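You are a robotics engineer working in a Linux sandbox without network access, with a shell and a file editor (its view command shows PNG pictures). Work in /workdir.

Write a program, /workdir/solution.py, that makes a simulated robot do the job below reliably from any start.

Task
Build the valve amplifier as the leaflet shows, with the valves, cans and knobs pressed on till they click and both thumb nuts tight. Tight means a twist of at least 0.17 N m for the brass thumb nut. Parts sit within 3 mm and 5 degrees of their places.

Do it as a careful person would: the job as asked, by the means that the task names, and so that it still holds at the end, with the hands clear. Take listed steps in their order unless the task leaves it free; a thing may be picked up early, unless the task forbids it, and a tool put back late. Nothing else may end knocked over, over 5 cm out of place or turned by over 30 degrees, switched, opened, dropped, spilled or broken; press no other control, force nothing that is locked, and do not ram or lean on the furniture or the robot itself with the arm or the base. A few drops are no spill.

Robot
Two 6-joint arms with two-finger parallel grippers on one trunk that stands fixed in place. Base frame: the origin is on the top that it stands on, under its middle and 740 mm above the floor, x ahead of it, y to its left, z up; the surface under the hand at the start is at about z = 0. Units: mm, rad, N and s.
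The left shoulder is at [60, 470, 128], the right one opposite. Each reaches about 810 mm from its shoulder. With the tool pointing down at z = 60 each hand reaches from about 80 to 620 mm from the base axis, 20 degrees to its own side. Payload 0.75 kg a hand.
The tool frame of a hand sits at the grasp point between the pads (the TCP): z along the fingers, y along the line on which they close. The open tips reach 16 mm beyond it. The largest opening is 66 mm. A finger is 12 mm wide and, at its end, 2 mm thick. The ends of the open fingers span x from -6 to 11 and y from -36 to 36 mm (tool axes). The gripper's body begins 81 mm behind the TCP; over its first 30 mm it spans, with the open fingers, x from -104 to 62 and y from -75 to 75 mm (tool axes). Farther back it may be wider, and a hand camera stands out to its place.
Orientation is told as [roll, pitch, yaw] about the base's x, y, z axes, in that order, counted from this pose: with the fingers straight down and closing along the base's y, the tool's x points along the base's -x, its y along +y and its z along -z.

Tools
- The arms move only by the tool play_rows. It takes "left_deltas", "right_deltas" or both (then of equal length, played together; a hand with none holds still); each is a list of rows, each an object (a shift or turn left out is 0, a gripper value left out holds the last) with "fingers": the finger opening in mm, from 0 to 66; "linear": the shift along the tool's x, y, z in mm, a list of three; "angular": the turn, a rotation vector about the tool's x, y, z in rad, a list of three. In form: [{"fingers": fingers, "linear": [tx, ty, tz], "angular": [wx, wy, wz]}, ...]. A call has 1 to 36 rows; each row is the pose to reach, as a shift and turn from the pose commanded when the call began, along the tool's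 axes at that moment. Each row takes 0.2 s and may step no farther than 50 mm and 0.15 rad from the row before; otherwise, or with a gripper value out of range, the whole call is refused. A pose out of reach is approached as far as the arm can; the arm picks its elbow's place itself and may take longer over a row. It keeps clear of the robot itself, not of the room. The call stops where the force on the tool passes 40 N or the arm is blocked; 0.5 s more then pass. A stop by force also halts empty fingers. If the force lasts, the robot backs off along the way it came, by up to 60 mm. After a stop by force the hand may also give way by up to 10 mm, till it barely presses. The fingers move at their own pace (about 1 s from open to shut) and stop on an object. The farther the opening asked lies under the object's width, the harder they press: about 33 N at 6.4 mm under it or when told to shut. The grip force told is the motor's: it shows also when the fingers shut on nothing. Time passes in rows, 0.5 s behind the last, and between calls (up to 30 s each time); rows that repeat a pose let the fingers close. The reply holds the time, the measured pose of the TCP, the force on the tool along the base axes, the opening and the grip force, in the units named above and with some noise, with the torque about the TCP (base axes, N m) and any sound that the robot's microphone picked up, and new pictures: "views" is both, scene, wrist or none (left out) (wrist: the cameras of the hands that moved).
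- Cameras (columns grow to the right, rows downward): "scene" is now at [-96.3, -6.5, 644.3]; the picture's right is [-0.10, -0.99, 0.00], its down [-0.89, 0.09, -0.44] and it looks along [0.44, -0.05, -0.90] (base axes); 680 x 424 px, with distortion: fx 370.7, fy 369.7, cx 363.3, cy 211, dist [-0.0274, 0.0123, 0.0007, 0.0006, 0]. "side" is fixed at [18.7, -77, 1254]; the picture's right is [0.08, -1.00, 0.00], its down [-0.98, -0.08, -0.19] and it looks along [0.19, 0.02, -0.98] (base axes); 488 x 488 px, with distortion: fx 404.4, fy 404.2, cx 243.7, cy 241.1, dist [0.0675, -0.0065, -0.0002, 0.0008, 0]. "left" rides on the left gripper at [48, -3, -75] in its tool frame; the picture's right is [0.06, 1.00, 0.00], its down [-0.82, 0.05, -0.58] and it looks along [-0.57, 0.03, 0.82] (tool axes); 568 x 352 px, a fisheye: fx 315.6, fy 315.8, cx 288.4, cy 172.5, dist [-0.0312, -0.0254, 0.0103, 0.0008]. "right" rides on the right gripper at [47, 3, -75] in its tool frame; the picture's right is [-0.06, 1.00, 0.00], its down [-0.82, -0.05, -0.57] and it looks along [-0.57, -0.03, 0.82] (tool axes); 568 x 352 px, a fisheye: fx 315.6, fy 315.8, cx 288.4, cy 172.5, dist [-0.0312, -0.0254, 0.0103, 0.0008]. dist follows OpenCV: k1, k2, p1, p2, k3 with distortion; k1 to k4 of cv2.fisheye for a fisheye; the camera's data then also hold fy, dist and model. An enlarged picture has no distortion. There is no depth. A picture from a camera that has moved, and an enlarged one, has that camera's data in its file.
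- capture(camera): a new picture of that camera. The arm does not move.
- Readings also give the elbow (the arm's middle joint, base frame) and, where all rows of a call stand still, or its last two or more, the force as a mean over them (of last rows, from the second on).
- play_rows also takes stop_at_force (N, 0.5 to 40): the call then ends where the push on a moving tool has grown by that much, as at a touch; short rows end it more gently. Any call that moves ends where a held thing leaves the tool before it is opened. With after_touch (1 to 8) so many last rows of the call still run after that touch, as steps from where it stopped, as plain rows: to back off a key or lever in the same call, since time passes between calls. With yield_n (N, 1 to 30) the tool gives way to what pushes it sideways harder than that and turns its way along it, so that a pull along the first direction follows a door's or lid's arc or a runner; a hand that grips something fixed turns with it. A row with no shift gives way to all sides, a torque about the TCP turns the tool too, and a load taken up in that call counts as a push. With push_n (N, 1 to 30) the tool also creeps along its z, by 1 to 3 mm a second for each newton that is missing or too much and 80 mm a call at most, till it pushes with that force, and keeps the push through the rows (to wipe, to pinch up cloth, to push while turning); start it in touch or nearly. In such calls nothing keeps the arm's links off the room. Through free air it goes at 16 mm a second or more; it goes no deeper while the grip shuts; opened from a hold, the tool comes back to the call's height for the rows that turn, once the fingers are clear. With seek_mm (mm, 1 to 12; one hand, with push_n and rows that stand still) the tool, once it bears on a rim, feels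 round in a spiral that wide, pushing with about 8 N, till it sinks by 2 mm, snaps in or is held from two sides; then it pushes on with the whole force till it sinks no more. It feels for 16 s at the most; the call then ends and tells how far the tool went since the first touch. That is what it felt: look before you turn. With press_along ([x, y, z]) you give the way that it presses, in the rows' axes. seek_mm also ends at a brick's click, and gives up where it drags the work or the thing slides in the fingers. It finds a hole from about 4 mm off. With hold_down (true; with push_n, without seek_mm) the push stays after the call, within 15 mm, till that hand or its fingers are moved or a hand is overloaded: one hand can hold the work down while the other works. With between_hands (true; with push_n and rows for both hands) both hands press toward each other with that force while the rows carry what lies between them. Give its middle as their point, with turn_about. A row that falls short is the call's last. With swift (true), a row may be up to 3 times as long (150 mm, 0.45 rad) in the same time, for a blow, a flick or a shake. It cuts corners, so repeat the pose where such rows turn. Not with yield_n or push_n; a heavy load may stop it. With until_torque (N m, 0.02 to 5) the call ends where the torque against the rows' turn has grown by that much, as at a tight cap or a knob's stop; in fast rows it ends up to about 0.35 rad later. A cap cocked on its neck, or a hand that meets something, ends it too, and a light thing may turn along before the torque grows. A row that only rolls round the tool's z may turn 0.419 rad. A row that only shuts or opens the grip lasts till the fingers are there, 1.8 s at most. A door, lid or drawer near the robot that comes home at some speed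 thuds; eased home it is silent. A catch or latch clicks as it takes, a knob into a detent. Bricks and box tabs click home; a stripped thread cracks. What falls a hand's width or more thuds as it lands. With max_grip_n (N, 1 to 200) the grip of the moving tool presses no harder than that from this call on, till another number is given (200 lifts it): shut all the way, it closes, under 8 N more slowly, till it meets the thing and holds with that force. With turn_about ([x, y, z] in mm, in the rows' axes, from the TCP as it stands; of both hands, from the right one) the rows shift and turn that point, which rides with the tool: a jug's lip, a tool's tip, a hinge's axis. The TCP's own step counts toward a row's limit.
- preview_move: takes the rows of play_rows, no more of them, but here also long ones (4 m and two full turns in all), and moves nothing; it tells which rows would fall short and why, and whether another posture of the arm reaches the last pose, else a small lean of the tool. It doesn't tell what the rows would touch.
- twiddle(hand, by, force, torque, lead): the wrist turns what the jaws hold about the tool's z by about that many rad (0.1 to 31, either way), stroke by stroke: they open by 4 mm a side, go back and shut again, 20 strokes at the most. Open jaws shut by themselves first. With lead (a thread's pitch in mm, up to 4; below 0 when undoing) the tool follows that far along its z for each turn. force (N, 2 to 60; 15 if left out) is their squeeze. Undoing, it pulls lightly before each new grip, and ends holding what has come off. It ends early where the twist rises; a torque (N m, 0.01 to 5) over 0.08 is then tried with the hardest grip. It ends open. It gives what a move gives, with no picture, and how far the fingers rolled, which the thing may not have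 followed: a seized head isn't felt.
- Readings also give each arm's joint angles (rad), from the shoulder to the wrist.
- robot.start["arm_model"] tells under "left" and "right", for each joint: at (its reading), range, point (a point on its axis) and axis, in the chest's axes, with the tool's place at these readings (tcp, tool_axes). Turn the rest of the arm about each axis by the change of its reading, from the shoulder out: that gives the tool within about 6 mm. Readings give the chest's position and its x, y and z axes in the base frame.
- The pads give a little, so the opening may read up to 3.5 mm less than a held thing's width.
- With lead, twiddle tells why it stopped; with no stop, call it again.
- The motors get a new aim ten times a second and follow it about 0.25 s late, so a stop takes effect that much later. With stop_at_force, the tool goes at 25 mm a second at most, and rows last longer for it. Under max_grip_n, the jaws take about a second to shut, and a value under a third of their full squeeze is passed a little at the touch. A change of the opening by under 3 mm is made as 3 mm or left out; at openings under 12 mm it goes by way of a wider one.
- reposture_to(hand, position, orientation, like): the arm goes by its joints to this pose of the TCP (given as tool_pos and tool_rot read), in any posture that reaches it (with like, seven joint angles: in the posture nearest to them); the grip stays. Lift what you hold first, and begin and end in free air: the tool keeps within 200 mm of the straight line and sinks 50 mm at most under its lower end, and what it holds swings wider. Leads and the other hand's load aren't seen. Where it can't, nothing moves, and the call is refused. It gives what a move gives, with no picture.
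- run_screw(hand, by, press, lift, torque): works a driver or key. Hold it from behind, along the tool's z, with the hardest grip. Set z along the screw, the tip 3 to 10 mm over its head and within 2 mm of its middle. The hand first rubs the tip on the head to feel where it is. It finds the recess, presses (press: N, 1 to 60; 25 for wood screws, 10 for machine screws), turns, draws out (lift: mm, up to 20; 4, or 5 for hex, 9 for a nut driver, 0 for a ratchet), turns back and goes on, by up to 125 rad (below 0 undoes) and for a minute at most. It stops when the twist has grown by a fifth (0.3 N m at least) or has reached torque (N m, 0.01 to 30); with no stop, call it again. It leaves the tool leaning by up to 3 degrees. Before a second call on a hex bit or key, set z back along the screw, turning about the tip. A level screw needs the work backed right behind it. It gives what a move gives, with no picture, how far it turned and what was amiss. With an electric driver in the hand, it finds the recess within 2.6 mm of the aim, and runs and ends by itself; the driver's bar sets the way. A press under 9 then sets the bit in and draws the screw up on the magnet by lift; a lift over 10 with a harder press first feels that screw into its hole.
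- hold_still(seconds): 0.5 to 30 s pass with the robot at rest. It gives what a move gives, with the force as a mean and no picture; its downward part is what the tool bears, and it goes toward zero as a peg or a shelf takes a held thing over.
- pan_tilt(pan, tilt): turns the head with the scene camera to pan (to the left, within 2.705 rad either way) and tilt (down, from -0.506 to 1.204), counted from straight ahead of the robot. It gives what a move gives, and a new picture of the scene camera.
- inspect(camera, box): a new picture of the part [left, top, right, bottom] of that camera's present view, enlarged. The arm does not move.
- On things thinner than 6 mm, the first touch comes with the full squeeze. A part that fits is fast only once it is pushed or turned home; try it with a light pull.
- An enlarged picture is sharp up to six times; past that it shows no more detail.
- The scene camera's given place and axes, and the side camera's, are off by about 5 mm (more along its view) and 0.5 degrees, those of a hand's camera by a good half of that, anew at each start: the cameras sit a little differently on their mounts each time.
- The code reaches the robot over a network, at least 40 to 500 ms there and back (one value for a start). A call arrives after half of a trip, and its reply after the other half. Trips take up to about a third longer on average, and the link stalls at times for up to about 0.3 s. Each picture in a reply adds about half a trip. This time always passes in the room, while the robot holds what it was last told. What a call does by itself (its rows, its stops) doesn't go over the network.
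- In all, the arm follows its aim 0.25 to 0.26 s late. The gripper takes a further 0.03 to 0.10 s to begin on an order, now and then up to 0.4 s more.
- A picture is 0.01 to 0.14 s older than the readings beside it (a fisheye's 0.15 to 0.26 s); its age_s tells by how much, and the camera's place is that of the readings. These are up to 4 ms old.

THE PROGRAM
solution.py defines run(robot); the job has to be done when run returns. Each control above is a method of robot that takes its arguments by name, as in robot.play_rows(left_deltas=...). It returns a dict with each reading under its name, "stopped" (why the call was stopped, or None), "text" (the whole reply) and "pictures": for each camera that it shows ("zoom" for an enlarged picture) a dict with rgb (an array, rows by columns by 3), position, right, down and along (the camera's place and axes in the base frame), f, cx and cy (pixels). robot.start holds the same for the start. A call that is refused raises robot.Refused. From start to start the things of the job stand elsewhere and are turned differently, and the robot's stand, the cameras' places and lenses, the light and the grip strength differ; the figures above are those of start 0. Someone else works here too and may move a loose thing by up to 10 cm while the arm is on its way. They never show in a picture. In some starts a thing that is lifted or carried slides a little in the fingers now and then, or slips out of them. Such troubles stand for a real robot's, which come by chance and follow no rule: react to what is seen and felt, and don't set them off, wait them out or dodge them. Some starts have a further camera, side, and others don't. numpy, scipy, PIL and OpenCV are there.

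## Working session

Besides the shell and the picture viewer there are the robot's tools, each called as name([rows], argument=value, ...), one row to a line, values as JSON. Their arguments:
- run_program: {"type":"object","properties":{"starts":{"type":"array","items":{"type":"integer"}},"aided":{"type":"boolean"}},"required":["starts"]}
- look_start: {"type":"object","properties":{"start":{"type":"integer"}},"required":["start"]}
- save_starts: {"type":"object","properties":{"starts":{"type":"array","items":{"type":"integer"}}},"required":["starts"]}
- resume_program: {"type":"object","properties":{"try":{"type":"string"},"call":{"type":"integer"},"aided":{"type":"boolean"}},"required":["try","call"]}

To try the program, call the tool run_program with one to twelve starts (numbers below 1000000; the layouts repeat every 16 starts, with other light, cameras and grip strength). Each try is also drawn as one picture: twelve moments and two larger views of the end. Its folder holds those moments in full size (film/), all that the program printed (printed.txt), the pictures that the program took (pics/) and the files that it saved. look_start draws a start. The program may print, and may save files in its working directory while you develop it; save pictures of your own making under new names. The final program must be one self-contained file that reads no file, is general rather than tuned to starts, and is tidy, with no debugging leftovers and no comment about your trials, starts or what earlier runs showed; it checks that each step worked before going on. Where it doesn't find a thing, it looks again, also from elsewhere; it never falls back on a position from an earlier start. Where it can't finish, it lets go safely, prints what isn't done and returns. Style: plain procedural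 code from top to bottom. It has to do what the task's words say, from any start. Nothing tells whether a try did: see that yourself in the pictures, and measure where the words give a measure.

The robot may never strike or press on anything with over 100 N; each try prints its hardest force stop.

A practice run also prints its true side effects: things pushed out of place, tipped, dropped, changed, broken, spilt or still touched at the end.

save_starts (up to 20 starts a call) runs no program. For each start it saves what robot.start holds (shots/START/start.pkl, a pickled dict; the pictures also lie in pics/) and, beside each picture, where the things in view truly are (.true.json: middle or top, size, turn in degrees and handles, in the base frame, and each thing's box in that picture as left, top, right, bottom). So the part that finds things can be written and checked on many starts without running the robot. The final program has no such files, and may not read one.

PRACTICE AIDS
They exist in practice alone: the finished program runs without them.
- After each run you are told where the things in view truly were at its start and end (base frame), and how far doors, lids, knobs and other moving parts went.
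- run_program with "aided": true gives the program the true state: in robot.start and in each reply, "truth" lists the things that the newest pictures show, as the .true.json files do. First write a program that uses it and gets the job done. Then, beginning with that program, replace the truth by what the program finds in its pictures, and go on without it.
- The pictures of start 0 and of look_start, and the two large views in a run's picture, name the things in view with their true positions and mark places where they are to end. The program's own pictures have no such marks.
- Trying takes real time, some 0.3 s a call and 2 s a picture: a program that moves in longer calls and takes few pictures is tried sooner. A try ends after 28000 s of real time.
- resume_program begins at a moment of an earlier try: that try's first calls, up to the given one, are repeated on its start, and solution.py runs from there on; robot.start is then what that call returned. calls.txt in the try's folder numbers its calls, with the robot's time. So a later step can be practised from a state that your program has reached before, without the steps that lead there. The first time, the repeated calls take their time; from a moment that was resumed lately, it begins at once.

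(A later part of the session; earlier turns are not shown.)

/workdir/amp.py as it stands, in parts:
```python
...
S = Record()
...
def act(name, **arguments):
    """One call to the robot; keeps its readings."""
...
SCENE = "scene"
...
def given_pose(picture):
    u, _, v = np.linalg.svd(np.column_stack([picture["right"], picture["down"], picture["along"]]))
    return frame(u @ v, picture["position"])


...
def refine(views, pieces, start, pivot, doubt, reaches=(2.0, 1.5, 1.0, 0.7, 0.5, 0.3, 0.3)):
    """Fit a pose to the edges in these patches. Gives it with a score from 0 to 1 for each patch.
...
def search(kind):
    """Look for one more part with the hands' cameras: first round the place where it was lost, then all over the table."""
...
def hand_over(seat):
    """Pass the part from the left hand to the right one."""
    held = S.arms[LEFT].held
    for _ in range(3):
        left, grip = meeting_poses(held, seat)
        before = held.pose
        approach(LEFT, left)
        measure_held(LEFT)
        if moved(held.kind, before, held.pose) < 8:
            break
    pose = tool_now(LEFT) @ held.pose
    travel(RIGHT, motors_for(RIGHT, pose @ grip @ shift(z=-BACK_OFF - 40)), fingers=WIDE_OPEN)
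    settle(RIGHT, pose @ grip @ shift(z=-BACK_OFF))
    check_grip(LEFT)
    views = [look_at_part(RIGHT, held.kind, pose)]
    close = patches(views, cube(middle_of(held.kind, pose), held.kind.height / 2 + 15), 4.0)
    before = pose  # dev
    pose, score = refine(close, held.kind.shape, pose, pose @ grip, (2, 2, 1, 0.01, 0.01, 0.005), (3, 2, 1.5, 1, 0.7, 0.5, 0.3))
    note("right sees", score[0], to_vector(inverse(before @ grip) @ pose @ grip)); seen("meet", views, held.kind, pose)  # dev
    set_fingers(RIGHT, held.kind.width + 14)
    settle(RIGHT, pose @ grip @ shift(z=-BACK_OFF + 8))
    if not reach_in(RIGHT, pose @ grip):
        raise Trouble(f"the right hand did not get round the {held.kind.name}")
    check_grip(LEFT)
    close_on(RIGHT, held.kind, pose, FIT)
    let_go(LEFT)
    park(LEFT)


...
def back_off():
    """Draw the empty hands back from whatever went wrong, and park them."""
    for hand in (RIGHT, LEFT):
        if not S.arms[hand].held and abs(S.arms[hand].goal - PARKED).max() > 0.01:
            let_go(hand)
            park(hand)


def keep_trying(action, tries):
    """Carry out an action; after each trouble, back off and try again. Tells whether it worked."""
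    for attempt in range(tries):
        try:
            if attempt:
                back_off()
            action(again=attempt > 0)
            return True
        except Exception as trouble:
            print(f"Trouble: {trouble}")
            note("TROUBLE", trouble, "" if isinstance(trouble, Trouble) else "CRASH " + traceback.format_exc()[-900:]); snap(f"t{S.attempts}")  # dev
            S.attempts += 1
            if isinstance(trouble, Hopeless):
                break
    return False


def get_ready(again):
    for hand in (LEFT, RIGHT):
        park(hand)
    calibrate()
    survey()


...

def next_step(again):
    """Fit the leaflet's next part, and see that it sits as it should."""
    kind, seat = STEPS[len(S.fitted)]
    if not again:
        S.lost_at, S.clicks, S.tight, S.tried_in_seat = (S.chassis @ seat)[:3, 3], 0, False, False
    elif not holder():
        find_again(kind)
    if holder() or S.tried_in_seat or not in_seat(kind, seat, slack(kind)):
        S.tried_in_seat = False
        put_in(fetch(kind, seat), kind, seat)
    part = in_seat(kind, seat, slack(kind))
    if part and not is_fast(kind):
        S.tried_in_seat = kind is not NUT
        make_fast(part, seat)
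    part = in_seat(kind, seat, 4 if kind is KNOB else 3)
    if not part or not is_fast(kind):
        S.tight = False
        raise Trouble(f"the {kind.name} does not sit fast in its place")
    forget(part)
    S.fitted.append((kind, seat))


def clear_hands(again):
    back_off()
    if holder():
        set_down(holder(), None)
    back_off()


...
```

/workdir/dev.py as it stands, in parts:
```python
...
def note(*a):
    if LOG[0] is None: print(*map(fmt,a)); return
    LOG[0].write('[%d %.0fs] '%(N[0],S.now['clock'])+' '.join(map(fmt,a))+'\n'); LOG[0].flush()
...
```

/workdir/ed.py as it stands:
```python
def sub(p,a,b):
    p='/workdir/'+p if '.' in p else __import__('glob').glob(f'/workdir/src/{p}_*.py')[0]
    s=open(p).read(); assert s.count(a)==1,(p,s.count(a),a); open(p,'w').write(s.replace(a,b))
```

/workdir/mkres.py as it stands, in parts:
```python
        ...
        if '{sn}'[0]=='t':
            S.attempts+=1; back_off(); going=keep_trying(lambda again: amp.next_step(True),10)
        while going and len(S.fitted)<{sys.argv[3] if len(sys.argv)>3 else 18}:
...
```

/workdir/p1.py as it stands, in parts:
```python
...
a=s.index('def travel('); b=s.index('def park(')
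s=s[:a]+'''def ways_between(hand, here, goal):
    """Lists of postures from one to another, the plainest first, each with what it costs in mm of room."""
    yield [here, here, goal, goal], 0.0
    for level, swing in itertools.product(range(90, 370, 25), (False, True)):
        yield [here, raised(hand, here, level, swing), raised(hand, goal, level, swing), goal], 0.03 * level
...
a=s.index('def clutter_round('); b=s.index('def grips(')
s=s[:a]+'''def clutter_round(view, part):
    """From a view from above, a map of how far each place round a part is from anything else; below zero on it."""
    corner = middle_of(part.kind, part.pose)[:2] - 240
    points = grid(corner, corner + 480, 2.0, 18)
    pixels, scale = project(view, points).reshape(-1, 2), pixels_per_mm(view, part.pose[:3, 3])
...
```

View /workdir/runs/040_start96/film.png

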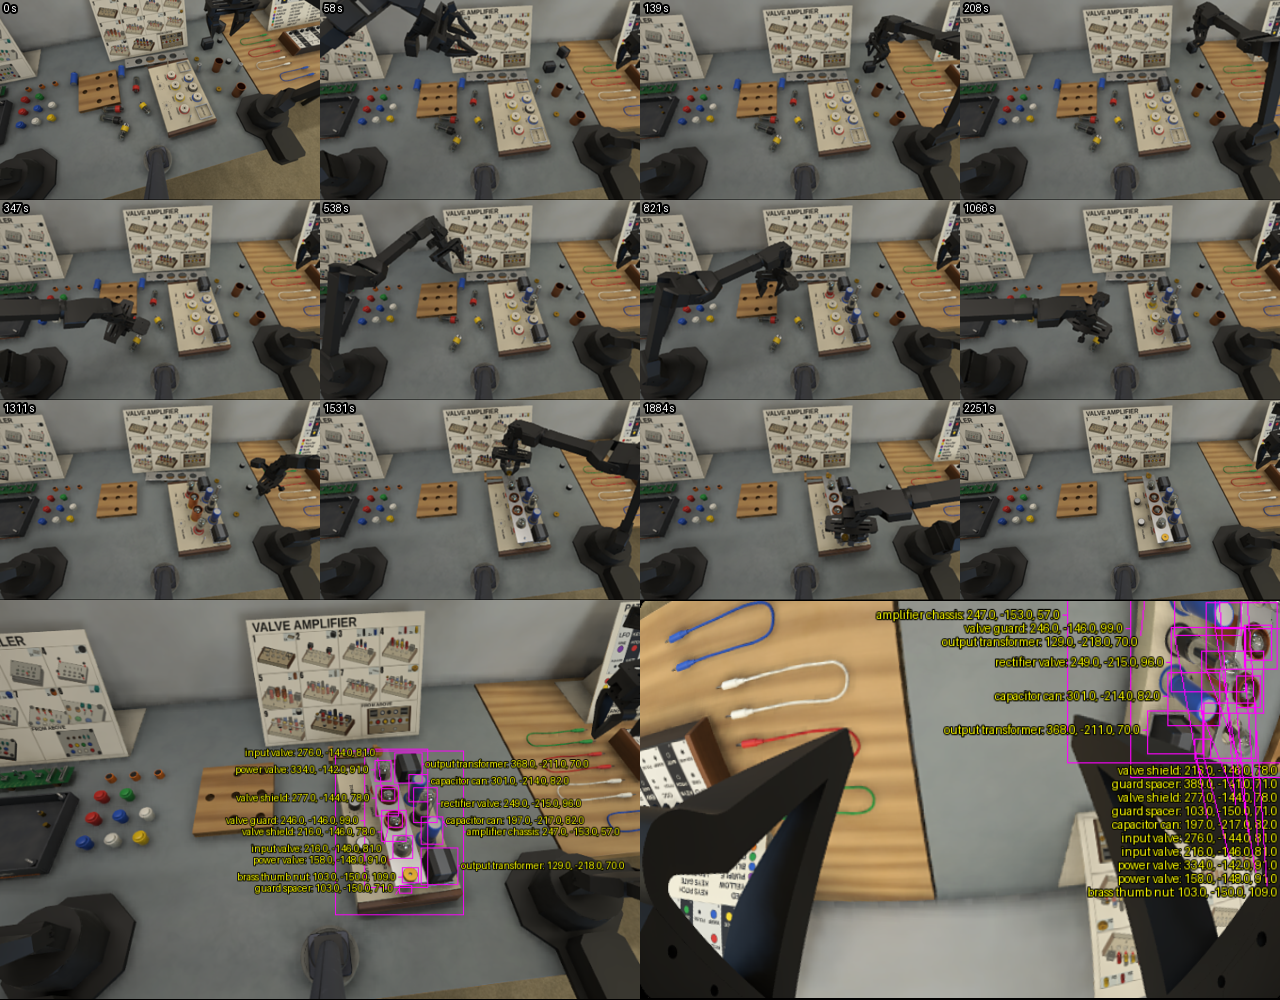

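```bash
cd /workdir && ls runs/040_start96/pics | wc -l; ls runs/040_start96/pics | tail -6; tail -5 runs/040_start96/calls.txt | cut -c1-250; cat > ends.py <<'E'
import sys,glob,cv2,numpy as np
ims=[]
for d in sorted(glob.glob(f'runs/{sys.argv[1]}_start*'),key=lambda d:int(d.split('start')[1])):
    im=cv2.imread(sorted(glob.glob(d+'/film/*.png'))[-1])[110:340,270:500]
    im=cv2.resize(im,(400,400),interpolation=cv2.INTER_CUBIC); im=(255*np.clip(im/200,0,1)**.8).astype(np.uint8)
    cv2.putText(im,d.split('start')[1],(4,16),0,.6,(255,0,255),2); ims.append(im)
while len(ims)%4: ims.append(ims[0]*0)
cv2.imwrite('v/a.png',np.vstack([np.hstack(ims[i:i+4]) for i in range(0,len(ims),4)]))
E
python3 ends.py 040
```

```text
522
985_zoom.json
985_zoom.png
988_zoom.json
988_zoom.png
995_zoom.json
995_zoom.png
1179 2241.9 s inspect
1180 2243.6 s play_rows
1181 2244.9 s play_rows
1182 2245.8 s reposture_to
1183 2250.7 s play_rows
```

View /workdir/v/a.png

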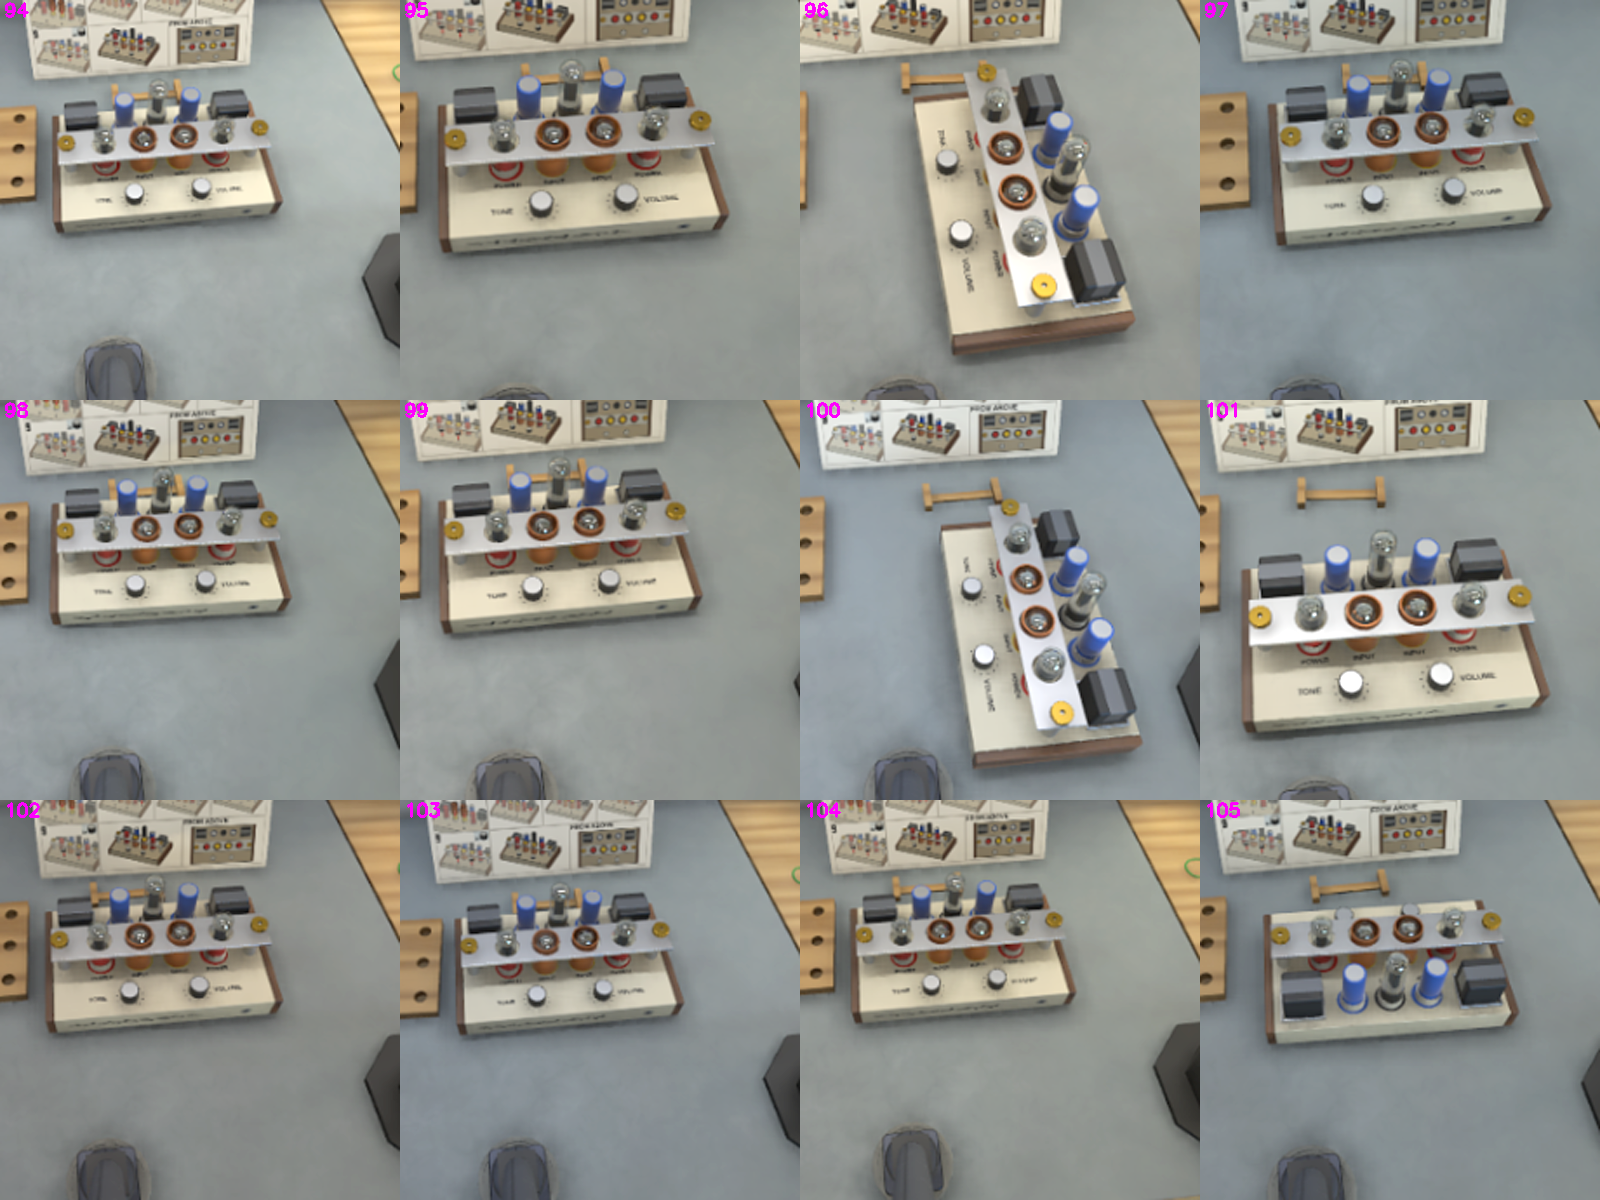

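```bash
cd /workdir && cat src/50_calibrate.py | grep -v "# dev$"; python3 - <<'E'
import ast,re,collections
src=open('solution.py').read(); t=ast.parse(src)
names=[]
for n in t.body:
    if isinstance(n,(ast.FunctionDef,ast.ClassDef)): names.append(n.name)
    elif isinstance(n,ast.Assign):
        for x in n.targets: names+= [y.id for y in ast.walk(x) if isinstance(y,ast.Name)]
    elif isinstance(n,(ast.Import,ast.ImportFrom)): names+=[a.asname or a.name for a in n.names]
c=collections.Counter(y.id for y in ast.walk(t) if isinstance(y,ast.Name) and isinstance(y.ctx,ast.Load))
print('unused',[n for n in names if not c[n]]); print('dups',[n for n,k in collections.Counter(names).items() if k>1])
for f in ast.walk(t):
    if isinstance(f,ast.FunctionDef):
        st={y.id for y in ast.walk(f) if isinstance(y,ast.Name) and isinstance(y.ctx,ast.Store)}|{a.arg for a in f.args.args}
        ld={y.id for y in ast.walk(f) if isinstance(y,ast.Name) and isinstance(y.ctx,ast.Load)}
        if st-ld-{'_'}: print(f.name,st-ld-{'_'})
L=[len(l) for l in src.splitlines()]; print(len(L),max(L),sum(l>120 for l in L),sum(l>135 for l in L))
E
```

```text
# ---------------------------------------------------------------- calibration

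def dark_spots(view, scale):
    """Round dark spots on a light ground, as rows of column, row and diameter in mm."""
    grey = view.rgb.astype(np.float32).mean(-1)
    kernel = cv2.getStructuringElement(cv2.MORPH_ELLIPSE, (int(14 * scale) | 1,) * 2)
    ground = cv2.morphologyEx(cv2.GaussianBlur(grey, (0, 0), 0.7), cv2.MORPH_CLOSE, kernel)
    depth = 1 - grey / np.maximum(ground, 1)
    labels, _ = ndimage.label((depth > 0.28) & (ground > 0.5 * np.percentile(grey, 95)))
    spots = []
    for label, box in enumerate(ndimage.find_objects(labels), 1):
        box = tuple(slice(max(0, side.start - 2), side.stop + 2) for side in box)
        inside = labels[box] == label
        area = inside.sum()
        if area < 3:
            continue
        narrow, wide = np.linalg.eigvalsh(np.cov(np.nonzero(inside)) + np.eye(2) / 12)
        if wide < 4 * narrow and (area < 12 or area > 0.85 * 4 * np.pi * np.sqrt(narrow * wide)):
            row, column = ndimage.center_of_mass(np.clip(depth[box] - 0.12, 0, 0.3) * ndimage.binary_dilation(inside))
            spots.append((column + box[1].start, row + box[0].start, 2 * np.sqrt(area / np.pi) / scale))
    return np.array(spots).reshape(-1, 3)


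def match_sockets(view, spots):
    """The chassis's pose as this view has it, and which spots are which sockets' bores."""
    bores = spots[(spots[:, 2] > 5) & (spots[:, 2] < 14), :2]
    seen = on_level(view, bores, SOCKET_Z) @ (1, 1j, 0)
    pattern = SOCKETS @ (1, 1j, 0)
    best = (4.2, None)
    for a, b in ((0, 3), (0, 6), (3, 4), (1, 6), (2, 4)):
        factors = (seen[:, None] - seen) / (pattern[a] - pattern[b])
        for i, j in zip(*np.nonzero(abs(abs(factors) - 1) < 0.2)):
            placed = seen[j] + factors[i, j] * (pattern - pattern[b])
            gaps = abs(placed[:, None] - seen)
            score = np.exp(-(gaps.min(1) / 9) ** 2).sum()
            if score > best[0]:
                best = (score, (gaps, seen[j] - factors[i, j] * pattern[b], np.angle(factors[i, j])))
    if best[1] is None:
        raise Trouble("the chassis's sockets were not seen")
    gaps, middle, yaw = best[1]
    near = gaps.min(1) < 9
    return shift(middle.real, middle.imag) @ turn(Z, yaw), SOCKETS[near], bores[gaps.argmin(1)[near]]


def sight_chassis(view):
    """The camera's true pose, from the dots on the empty chassis, with the dots and their pixels."""
    scale = pixels_per_mm(view, apply(S.chassis, SOCKETS.mean(0)))
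    spots = dark_spots(view, scale)
    _, points, pixels = match_sockets(view, spots)
    small = spots[spots[:, 2] < 5, :2]
    change = np.zeros(6)

    def misses(v):
        seen = project(view, apply(S.chassis, points), view.pose @ from_vector(v))
        return np.concatenate([(seen - pixels).ravel() / 0.3, v[:3] / 20, v[3:] / 0.08])

    for allowed in (2.5, 1.5, 0.7, None):
        change = least_squares(misses, change, loss="soft_l1", x_scale="jac").x
        if allowed is None:
            return view.pose @ from_vector(change), apply(S.chassis, points), pixels
        gaps = length(project(view, apply(S.chassis, DOTS), view.pose @ from_vector(change))[:, None] - small)
        near = gaps.min(1, initial=np.inf) < allowed * scale
        if near.sum() < 25:
            raise Trouble("too few of the chassis's dots were seen")
        points, pixels = DOTS[near], small[gaps.argmin(1)[near]]


# How far the joints' zeros, the arm's base and the camera's mount may be off.
ERROR_SIZES = np.array([0.07] * 6 + [10, 10, 5, 0.01, 0.01, 0.001] + [3, 3, 3, 0.005, 0.005, 0.005])


def set_errors(hand, errors):
    arm = S.arms[hand]
    arm.offsets = errors[:6]
    arm.base = shift(*SHOULDER[hand]) @ from_vector(errors[6:12]) @ inverse(shift(*SHOULDER[hand]))
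    arm.mount = arm.given_mount @ from_vector(errors[12:])


def fit_arm(hand, sightings):
    """Fit the arm's errors to its camera's views of the chassis; gives each view's typical miss in mm."""
    def misses(scaled):
        set_errors(hand, scaled * ERROR_SIZES)
        return [(project(view, points, camera_pose(hand, view.given)) - pixels).ravel() / pixels_per_mm(view, points[0])
                for view, points, pixels in sightings]

    result = least_squares(lambda scaled: np.concatenate([*misses(scaled), 0.15 * scaled]), np.zeros(len(ERROR_SIZES)),
                           diff_step=1e-4, max_nfev=15)
    return np.array([np.sqrt(np.mean(miss ** 2)) for miss in misses(result.x)])


def calibration_postures(hand, count):
    """Postures, high above the table, whose views of the chassis tell most about the arm's errors."""
    random = np.random.default_rng(S.attempts)
    middle = apply(S.chassis, (0, 0, SOCKET_Z))
    tries = 4000
    cameras = (shift(*middle) @ turn(Z, random.uniform(-np.pi, np.pi, tries)) @ turn(Y, random.uniform(0, 0.9, tries))
               @ shift(z=random.uniform(220, 450, tries)) @ DOWN @ turn(Z, random.uniform(-np.pi, np.pi, tries))
               @ turn(X, -0.17))
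    tools = cameras @ inverse(S.arms[hand].mount)
    postures = motors_for(hand, tools)
    body = apply(tools, cube((-20, 0, -60), (85, 75, 80)))
    safe = (body[..., 2].min(1) > 170) & (body[..., 0].max(1) < 500) & (length(body[..., :2]).min(1) > 170)
    postures = postures[safe & (joint_room(postures) > 0.08) & (abs(postures[:, 3]) < 1.4) & (stretch(hand, postures) > 180)][:150]
    marks = apply(S.chassis, SOCKETS)

    def directions(errors):
        set_errors(hand, errors)
        local = apply(inverse(tool_pose(hand, postures) @ S.arms[hand].mount), marks)
        return (local[..., :2] / local[..., 2:]).reshape(len(postures), -1) / 2e-4

    slopes = np.stack([directions(e) - directions(-e) for e in np.diag(ERROR_SIZES * 0.01)], -1) / 0.02
    set_errors(hand, 0 * ERROR_SIZES)
    gains, known, chosen = np.swapaxes(slopes, 1, 2) @ slopes, np.eye(len(ERROR_SIZES)), []
    for _ in range(min(count, len(postures))):
        chosen.append(np.linalg.slogdet(known + gains)[1].argmax())
        known, gains[chosen[-1]] = known + gains[chosen[-1]], 0
    return sorted(postures[chosen], key=lambda q: q[5])


def plate_colour(view):
    """The colour that a camera gives the chassis's plate; all other colours are judged against it."""
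    marks = apply(S.chassis, [(x, y, PLATE_Z) for x in range(-100, 101, 5) for y in (-87, -47, 23)])
    return np.median(view.rgb[nearest_pixel(view.rgb, project(view, marks))], 0)


def calibrate_arm(hand):
    sightings, misses = [], np.array([np.inf])
    for posture in calibration_postures(hand, 9):
        try:
            travel(hand, posture)
            view = look(hand, apply(S.chassis, cube((0, -5, 47), (125, 105, 7))))
            sightings.append((view, *sight_chassis(view)[1:]))
        except Trouble:
            continue
        S.arms[hand].mount_readings.append(inverse(read_pose(hand)) @ view.given)
        S.arms[hand].given_mount = from_vector(to_vector(np.array(S.arms[hand].mount_readings)).mean(0))
        misses = fit_arm(hand, sightings)
    while len(sightings) > 7 and misses.max() > 0.55:
        del sightings[misses.argmax()]
        misses = fit_arm(hand, sightings)
    park(hand)
    if len(sightings) < 6 or misses.mean() > 0.5 + 0.2 * S.attempts:
        raise Trouble(f"the {hand} arm could not be calibrated")
    for view, _, _ in sightings:
        view.pose = camera_pose(hand, view.given)
    S.white[hand] = np.median([plate_colour(view) for view, _, _ in sightings], 0)


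def look_at_chassis():
    return look(SCENE, apply(S.chassis, cube((0, -5, 47), (110, 95, 7))))


def follow_chassis():
    """Bring the chassis's pose up to date from the dots round its dials, in case it has been pushed."""
    view = look_at_chassis()
    spots = dark_spots(view, pixels_per_mm(view, S.chassis[:3, 3]))
    seen = cKDTree(apply(inverse(S.chassis), on_level(view, spots[spots[:, 2] < 5, :2], PLATE_Z)))

    def gaps(changes):
        x, y, yaw = np.transpose(changes)
        return seen.query(apply(shift(x, y) @ turn(Z, yaw / 100), DIAL_DOTS), distance_upper_bound=2.0)[0].clip(0, 2)

    changes = np.array(list(itertools.product(range(-25, 26), range(-25, 26), np.arange(-12, 12.1, 1.5))))
    change = least_squares(gaps, changes[gaps(changes).sum(1).argmin()], loss="cauchy", f_scale=0.5).x
    if (gaps(change) < 0.7).sum() >= 14 and length(change) > 1:
        S.chassis = S.chassis @ shift(*change[:2]) @ turn(Z, change[2] / 100)


def calibrate():
    """Find the chassis, then bring the scene camera and both arms into line with it."""
    S.scene_pose = given_pose(act("pan_tilt", pan=-0.1, tilt=0.98)["pictures"][SCENE])
    view = panorama(WORK_AREA)
    S.chassis = match_sockets(view, dark_spots(view, pixels_per_mm(view, (300, -100, 50))))[0]
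    view = look_at_chassis()
    S.scene_pose = view.pose = sight_chassis(view)[0]
    S.white = {SCENE: plate_colour(view)}
    for hand in (RIGHT, LEFT):
        calibrate_arm(hand)


unused ['run']
dups []
hand_over {'score'}
get_ready {'again'}
clear_hands {'again'}
2123 141 58 6
```

```bash
cd /workdir && ls; ls shots | head -30; ls runs/040_start96/pics | sort -n | head -60 | grep png | tr '\n' ' '
```

```text
__pycache__
amp.py
amp_old.py
ba.py
build.py
c1.py
c2.py
c3.py
c4.py
ch.py
data
dev.py
dv.py
e1.py
e2.py
e3.py
e4.py
e5.py
e6.py
ed.py
ends.py
exp.py
f1.py
f2.py
f3.py
f4.py
f5.py
final_v9.py
g1.py
g2.py
g3.py
g4.py
g5.py
g6.py
g7.py
g8.py
g9.py
lay.py
lc.sh
lg.sh
mk.py
mkres.py
mont.py
mos.py
old
p1.py
p2.py
pans.py
pics
rep.sh
runs
sh.py
shots
solution.py
src
src_v4
src_v8
src_v9
st.py
start0
t1.py
t10.py
t11.py
t12.py
t13.py
t14.py
t15.py
t2.py
t3.py
t4.py
t5.py
t6.py
t7.py
t8.py
t9.py
v
vis.py
wide.py
0
1
10
11
12
13
14
15
2
3
4
5
6
7
8
9
000_left.png 000_right.png 000_scene.png 000_side.png 006_scene.png 007_zoom.png 008_zoom.png 009_zoom.png 010_zoom.png 011_zoom.png 012_zoom.png 013_zoom.png 014_zoom.png 015_zoom.png 016_zoom.png 019_zoom.png 021_zoom.png 024_zoom.png 026_zoom.png 029_zoom.png 031_zoom.png 034_zoom.png 036_zoom.png 039_zoom.png 043_zoom.png 045_zoom.png 048_zoom.png 050_zoom.png 053_zoom.png 055_zoom.png 
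```

```bash
cd /workdir; python3 - <<'E'
import cv2,numpy as np
ims=[]
for s in (96,105):
    row=[cv2.imread(f'runs/040_start{s}/pics/{n:03d}_zoom.png') for n in (7,10,13)]
    print([r.shape for r in row])
    ims.append(np.hstack([cv2.resize(r,(int(r.shape[1]*480/r.shape[0]),480)) for r in row]))
w=min(i.shape[1] for i in ims)
cv2.imwrite('v/a.png',np.vstack([i[:,:w] for i in ims]))
E
```

```text
[(423, 680, 3), (423, 680, 3), (423, 680, 3)]
[(423, 680, 3), (423, 680, 3), (423, 680, 3)]
```

```bash
cd /workdir && python3 - <<'E'
import cv2,numpy as np
ims=[]
for s in (96,105):
    im=cv2.imread(f'runs/040_start{s}/pics/010_zoom.png'); ims.append(cv2.resize(im,None,fx=1.15,fy=1.15,interpolation=cv2.INTER_CUBIC))
cv2.imwrite('v/a.png',np.hstack(ims))
E
ls v data pics | head -60 | tr '\n' ' '
```

```text
data: det0.pkl det1.pkl det10.pkl det11.pkl det12.pkl det13.pkl det14.pkl det15.pkl det2.pkl det3.pkl det4.pkl det5.pkl det6.pkl det7.pkl det8.pkl det9.pkl fits.pkl layouts.pkl pan0.pkl pan1.pkl pan10.pkl pan11.pkl pan12.pkl pan13.pkl pan14.pkl pan15.pkl pan2.pkl pan3.pkl pan4.pkl pan5.pkl pan6.pkl pan7.pkl pan8.pkl pan9.pkl sets.pkl sight10.pkl sights.pkl  pics:  v: a.png m0.png m1.png m2.png m3.png poses.pkl # NOTES (keep up to date)
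```

View /workdir/v/a.png

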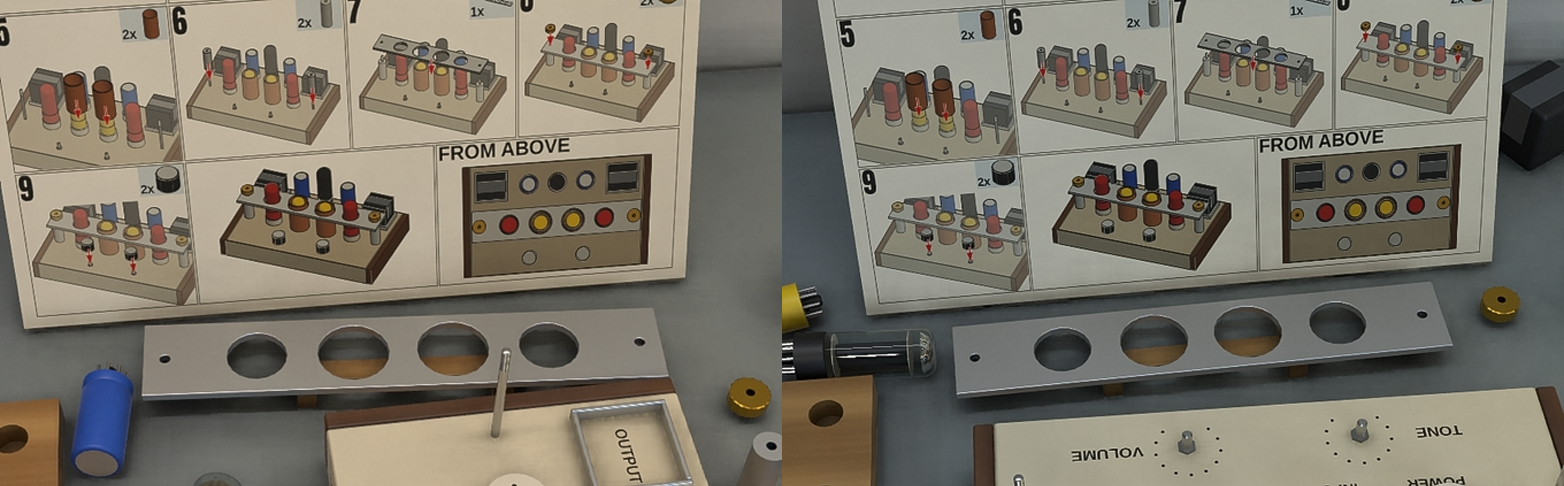

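```bash
cd /workdir && python3 - <<'E'
import glob,re,numpy as np
for d in sorted(glob.glob('runs/03[78]_start*')):
    free=[];t=[]
    for l in open(d+'/log.txt'):
        m=re.search(r'stroke (True|False) (\S+) (\S+)',l)
        if m and m.group(1)=='True': free.append(float(m.group(3)))
        m=re.search(r'tighten (\S+)',l)
        if m: t.append(float(m.group(1)))
    if free: print(d[5:],len(free),'free twist median %.3f'%np.median(free),'sd %.3f'%np.std(free),'tight',t)
E
grep -h -i "crack" runs/03[2-9]_*/acts.txt | head -3
```

```text
038_start83 18 free twist median -0.020 sd 0.033 tight [0.29, 0.27]
038_start84 18 free twist median -0.020 sd 0.027 tight [0.26, 0.29]
038_start86 9 free twist median -0.030 sd 0.016 tight [0.27]
038_start87 18 free twist median -0.030 sd 0.024 tight [0.26, 0.28]
038_start88 18 free twist median -0.040 sd 0.019 tight [0.26, 0.29]
038_start89 17 free twist median -0.020 sd 0.025 tight [0.26, 0.26]
038_start90 18 free twist median -0.020 sd 0.028 tight [0.27, 0.26, 0.28]
038_start91 18 free twist median -0.020 sd 0.027 tight [0.27, 0.26]
038_start92 18 free twist median -0.010 sd 0.028 tight [0.27, 0.26]
038_start93 18 free twist median -0.020 sd 0.029 tight [0.28, 0.28]
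```

```bash
cd /workdir && python3 - <<'E'
from ed import sub
sub('60','pose, score = refine(close, held.kind.shape, pose, pose @ grip, (2, 2, 1, 0.01, 0.01, 0.005), (3, 2, 1.5, 1, 0.7, 0.5, 0.3))','pose, _ = refine(close, held.kind.shape, pose, pose @ grip, (2, 2, 1, 0.01, 0.01, 0.005), (3, 2, 1.5, 1, 0.7, 0.5, 0.3))')
sub('60','note("right sees", score[0],','note("right sees", _[0],')
sub('50','''    S.scene_pose = given_pose(act("pan_tilt", pan=-0.1, tilt=0.98)["pictures"][SCENE])
''','''    pan, tilt = HEAD_POSES[S.attempts % len(HEAD_POSES)]
    S.scene_pose = given_pose(act("pan_tilt", pan=pan, tilt=tilt)["pictures"][SCENE])
''')
sub('50','''def dark_spots(''','''HEAD_POSES = ((-0.1, 0.98), (-0.16, 1.02), (-0.04, 0.95))  # pan and tilt; each new attempt takes the next


def dark_spots(''')
sub('90','''            if attempt:
                back_off()
            action(again=attempt > 0)
''','''            S.retrying = attempt > 0
            if S.retrying:
                back_off()
            action()
''')
sub('90','def get_ready(again):','def get_ready():')
sub('90','def clear_hands(again):','def clear_hands():')
sub('90','def next_step(again):','def next_step():')
sub('90','    if not again:\n','    if not S.retrying:\n')
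sub('mkres.py','keep_trying(lambda again: amp.next_step(True),10)','keep_trying(lambda: (setattr(S,"retrying",True),amp.next_step()),10)')
E
for f in src/*.py; do awk -v f=$f '!/# dev$/ && length($0)>120 {print f":"NR": "$0}' $f; done
```

```text
src/30_arm.py:88:     S.clicks += any(sound in line for line in reply["text"].splitlines() if line.startswith("heard") for sound in ("snap", "click"))
src/30_arm.py:198:         if not follow(hand, goal - np.outer((1, 1, 0.5, 0.15, 0, 0), run_up)) or length(S.now[hand + "_contact_force"]) > 22:
src/44_shapes.py:25:     return np.concatenate([disc(radius, low)] + [disc(radius - rounding * (1 - np.cos(a)), high - rounding * (1 - np.sin(a)))
src/44_shapes.py:35:     """A part is looked for by its `sign`: a colour at the point `mark`, or rings of these radii on its top, above that point.
src/44_shapes.py:48:     dome = np.concatenate([disc((glass - 2.2) * np.cos(a), height - 8.7 + 4.8 * np.sin(a)) for a in np.linspace(-1.3, 1.3, 7)])
src/44_shapes.py:49:     shape = [piece(drum(radius, 13, 31.5, 0.8), colour, 1.6, solid=True), piece(drum(glass, 31.5, height, 7.5), ANY, 0.5),
src/44_shapes.py:50:              piece(disc(radius, 13), colour, 0.5, UNDER), piece(disc(radius - 0.5, 31.5), ANY, 0.5, UP), piece(dome, ANY, 0.5, solid=True),
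src/44_shapes.py:63: CAN = part_kind("capacitor can", [piece(drum(15, 13, 71, 1.5), BLUE, solid=True), piece(disc(12, 71), GREY, 0.7, UP)] + plug(),
src/44_shapes.py:65: SHIELD = part_kind("valve shield", tube(20, 17.7, 0, 66, COPPER, ANY), 20, 66, (0, 0, 22), COPPER, 60, most_tilt=np.pi / 2)
src/44_shapes.py:66: SPACER = part_kind("guard spacer", tube(10, 2.9, 0, 52, GREY, DARK), 10, 52, (0, 0, 26), (2.9, 10), 48, most_tilt=np.pi / 2)
src/44_shapes.py:69:     [piece(drum(12.2, 5, 14, 0.6), BRASS, solid=True), piece(disc(11.7, 14), BRASS, 0.7, UP), piece(disc(2.75, 14), ANY, 2.0, UP),
src/44_shapes.py:70:      piece(drum(6.3, 0, 5), BRASS, 0.7), piece(disc(11.7, 5), BRASS, 0.7, UNDER), piece(disc(2.75, 0), ANY, 2.0, UNDER)],
src/44_shapes.py:84:      *(piece(disc(radius, 5, side * x), ANY, 1.0, UP) for radius, x in ((21.4, 30), (17.9, 88), (3, 143)) for side in (-1, 1))],
src/44_shapes.py:94: SOCKETS = np.array([(x, FRONT_ROW, SOCKET_Z) for x in (-88, -30, 30, 88)] + [(x, BACK_ROW, SOCKET_Z) for x in (-52, 0, 52)])
src/44_shapes.py:107:          + pair(POWER_VALVE, 88, FRONT_ROW, 46.5) + pair(INPUT_VALVE, 30, FRONT_ROW, 46.5) + pair(SHIELD, 30, FRONT_ROW, PLATE_Z)
src/46_fit.py:29:     part = Record(camera=view.camera, pose=view.pose, f=view.f * shrink, centre=(view.centre - low + 0.5) * shrink - 0.5,
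src/46_fit.py:80:         rows.append(np.column_stack([corners[side] + share * sides_of(corners)[side], unit(sides[side])[:, ::-1] * (-1, 1),
src/46_fit.py:85:     for far, cover in [(-1, cover) for cover in view.covers] + [(far, pixels) for part, far, _, pixels in shown if part.solid]:
src/46_fit.py:99:     return np.clip((pixels[..., 1] + 0.5).astype(int), 0, height - 1), np.clip((pixels[..., 0] + 0.5).astype(int), 0, width - 1)
src/46_fit.py:112:     colour = view.likeness[(line.colours, *nearest_pixel(view.tint, pixels + np.float32((inset(view) + 1) * line.inward)))]
src/48_world.py:22:         nearest[near] = np.minimum(nearest[near], from_corner(from_corner(x + thing.rounding, y + thing.rounding) - thing.rounding, z))
src/48_world.py:71: BODY = np.concatenate([middle + half * (2 * np.array(list(np.ndindex(3, 1 + half[1] // 11, 2))) / (2, half[1] // 11, 1) - 1)
src/48_world.py:79:     return np.array([[(across * min(6 + 0.3 * rise, 27), side * (width / 2 + out * min(2 + 0.37 * rise, 26)), TIP - rise)
src/48_world.py:84:     rim = disc(kind.half[0], 0)[::4] if kind.is_round else grid(-kind.half, kind.half, kind.half / (kind.half // 20 + 1)).reshape(-1, 3)
src/48_world.py:99:                for side in (-1, 1) for rise in (16, 32, 48, 64, 80) for half, thick in [(6 + 0.3 * rise, 2 + 0.37 * rise)]]
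src/48_world.py:125:     return np.minimum(room_for_hand(tools, opening(hand), solids), np.minimum(distance(points, solids), points[..., 2] - 42).min(-1))
src/48_world.py:155:     if abs(S.arms[hand].lag - USUAL_LAG).max() > 0.02:  # more than friction explains: the robot may have changed a command
src/50_calibrate.py:106:     postures = postures[safe & (joint_room(postures) > 0.08) & (abs(postures[:, 3]) < 1.4) & (stretch(hand, postures) > 180)][:150]
src/55_find.py:30:     """Poses of a part at these angles from upright, each with its mark over the origin and its lowest point level with it."""
src/55_find.py:92:     return [pose @ middle @ other @ inverse(middle) for other in turns if other[1, :3].sum() > 0 and kind.most_tilt == np.pi]
src/55_find.py:106:         scores = sum(rough_scores(view, kind.shape, shift(*centres.mean(0)) @ rest, shifts - centres.mean(0)) for view in wide)
src/55_find.py:123:         votes = sum(np.roll(edges(c, s), (-round(radius * c), -round(radius * s)), (0, 1)) for c, s in ways for radius in sign)
src/55_find.py:163:     fitted = [part_solid(other, S.chassis @ seat) for other, seat in S.fitted if not (other.plugs_in and kind in (SHIELD, GUARD))]
src/55_find.py:172:         part.score -= 0.08 * sum(length((middle_of(kind, part.pose) - place)[:2]) < 25 for name, place in S.mistaken if name == kind.name)
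src/55_find.py:194:     marks = [] if kind is GUARD else list(signs(view, SHEEN if kind is SPACER else kind.shape[0].colour, kind.half.min(), spot[2] + 15)[:10])
src/55_find.py:197:     return finds(view, kind, [guess for at in marks for guess in guesses([view], kind, at, 20, ANY_TILT, levels_near(at, 28))[:4]])
src/55_find.py:235:     S.loose = [part for part in S.loose if on_chassis(part) or behind_fixtures(view, apply(part.pose, part_points(part.kind))).any()]
src/55_find.py:239:             S.loose += [part for part in detect(view, kind) if not any(overlap(view, part, old) for old in known(kind))][:missing]
src/55_find.py:244:     """Motor angles from which the hand's camera sees a point at about this slant, if possible from across a direction."""
src/55_find.py:282:     for reach, tilts, levels, count in ((14, ANY_FACE, [max(lowest(kind, part.pose), 0)], 4), (20, ANY_TILT, levels_near(middle, 11), 12)):
src/55_find.py:314:     """Look for one more part with the hands' cameras: first round the place where it was lost, then all over the table."""
src/60_pick.py:24:     return Record(corner=corner, gaps=2 * (ndimage.distance_transform_edt(~taken) - ndimage.distance_transform_edt(taken)) - 3)
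src/60_pick.py:90:     return choices, np.where(fits, 20 * lean_of(choices) + 80 * askew + 2 * shallow + 40 * np.maximum(0.3 - reach, 0), np.inf)
src/60_pick.py:107:     rests, poses = (shift(z=-lowest(kind, p)) @ p for p in (turn(Y, np.pi / 2 * faces[:, None]) @ spun, turn(Y, tilts) @ spun))
src/60_pick.py:170:     worth = (np.minimum(gap, 7) + 1.5 * np.minimum(gap, 0) + 3 * np.minimum(room, 0) - cost - 20 * np.maximum(0.25 - reach, 0)
src/60_pick.py:180:     """Where the shut fingertips can start, and which shift of them gives a part most room; None where there is no such way."""
src/60_pick.py:192:     tools = (shift(*middle[:2], ground + height) @ turn(Z, headings[way]) @ turn(Y, along) @ turn(X, across) @ turn(Z, spin)
src/60_pick.py:196:         backs += 2.0 * (distance(fingers - (backs[:, None] * ways[way])[:, None], [part_solid(kind, part.pose)]).min(-1) < 2)
src/60_pick.py:318:     lefts = (shift(*random.uniform((240, -40, 70), (420, 180, 190), (tries, 3)).T) @ turn(Z, random.normal(np.pi / 2, 0.6, tries))
src/60_pick.py:324:                               *(room_for_hand(rights @ shift(z=-back), WIDE_OPEN, obstacles()) for back in (0, BACK_OFF + 40))])
src/60_pick.py:326:     worth = np.minimum(room, 30) + 3 * np.minimum(gaps, 12) + 30 * np.minimum(reach, 0.3) - 0.12 * lefts[:, 2, 3] - 3 * twist
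src/60_pick.py:351:     pose, _ = refine(close, held.kind.shape, pose, pose @ grip, (2, 2, 1, 0.01, 0.01, 0.005), (3, 2, 1.5, 1, 0.7, 0.5, 0.3))
src/60_pick.py:413:     slide(hand, shift(z=-min(lowest(kind, tool @ held.pose) + 1.5, lowest_tip(tool, opening(hand)))) @ tool, stop_at_force=8)
src/70_seat.py:63:     """Press straight down, harder each time. Each joint's aim is moved by its share of the load, so the tool does not stray."""
src/70_seat.py:104:     """Turn on in short steps for as long as the nut resists and stays in the grip; gives the greatest steady twist that it bore."""
src/70_seat.py:139:             S.tight = tighten(hand) > TIGHT + 0.02 and off_by(hand, tool) < 3.5  # lower down, the fingertips rub on the guard
src/70_seat.py:152:     for feel in (False, False, True) if kind.plugs_in else (True, True):  # a tall part swings in the fingers when it is dragged
src/70_seat.py:174:     worth = np.minimum(room_for_hand(tools, 18, obstacles(part)), 15) + 60 * np.minimum(reach_for(hand, tools), 0.3) - 20 * lean_of(tools)
```

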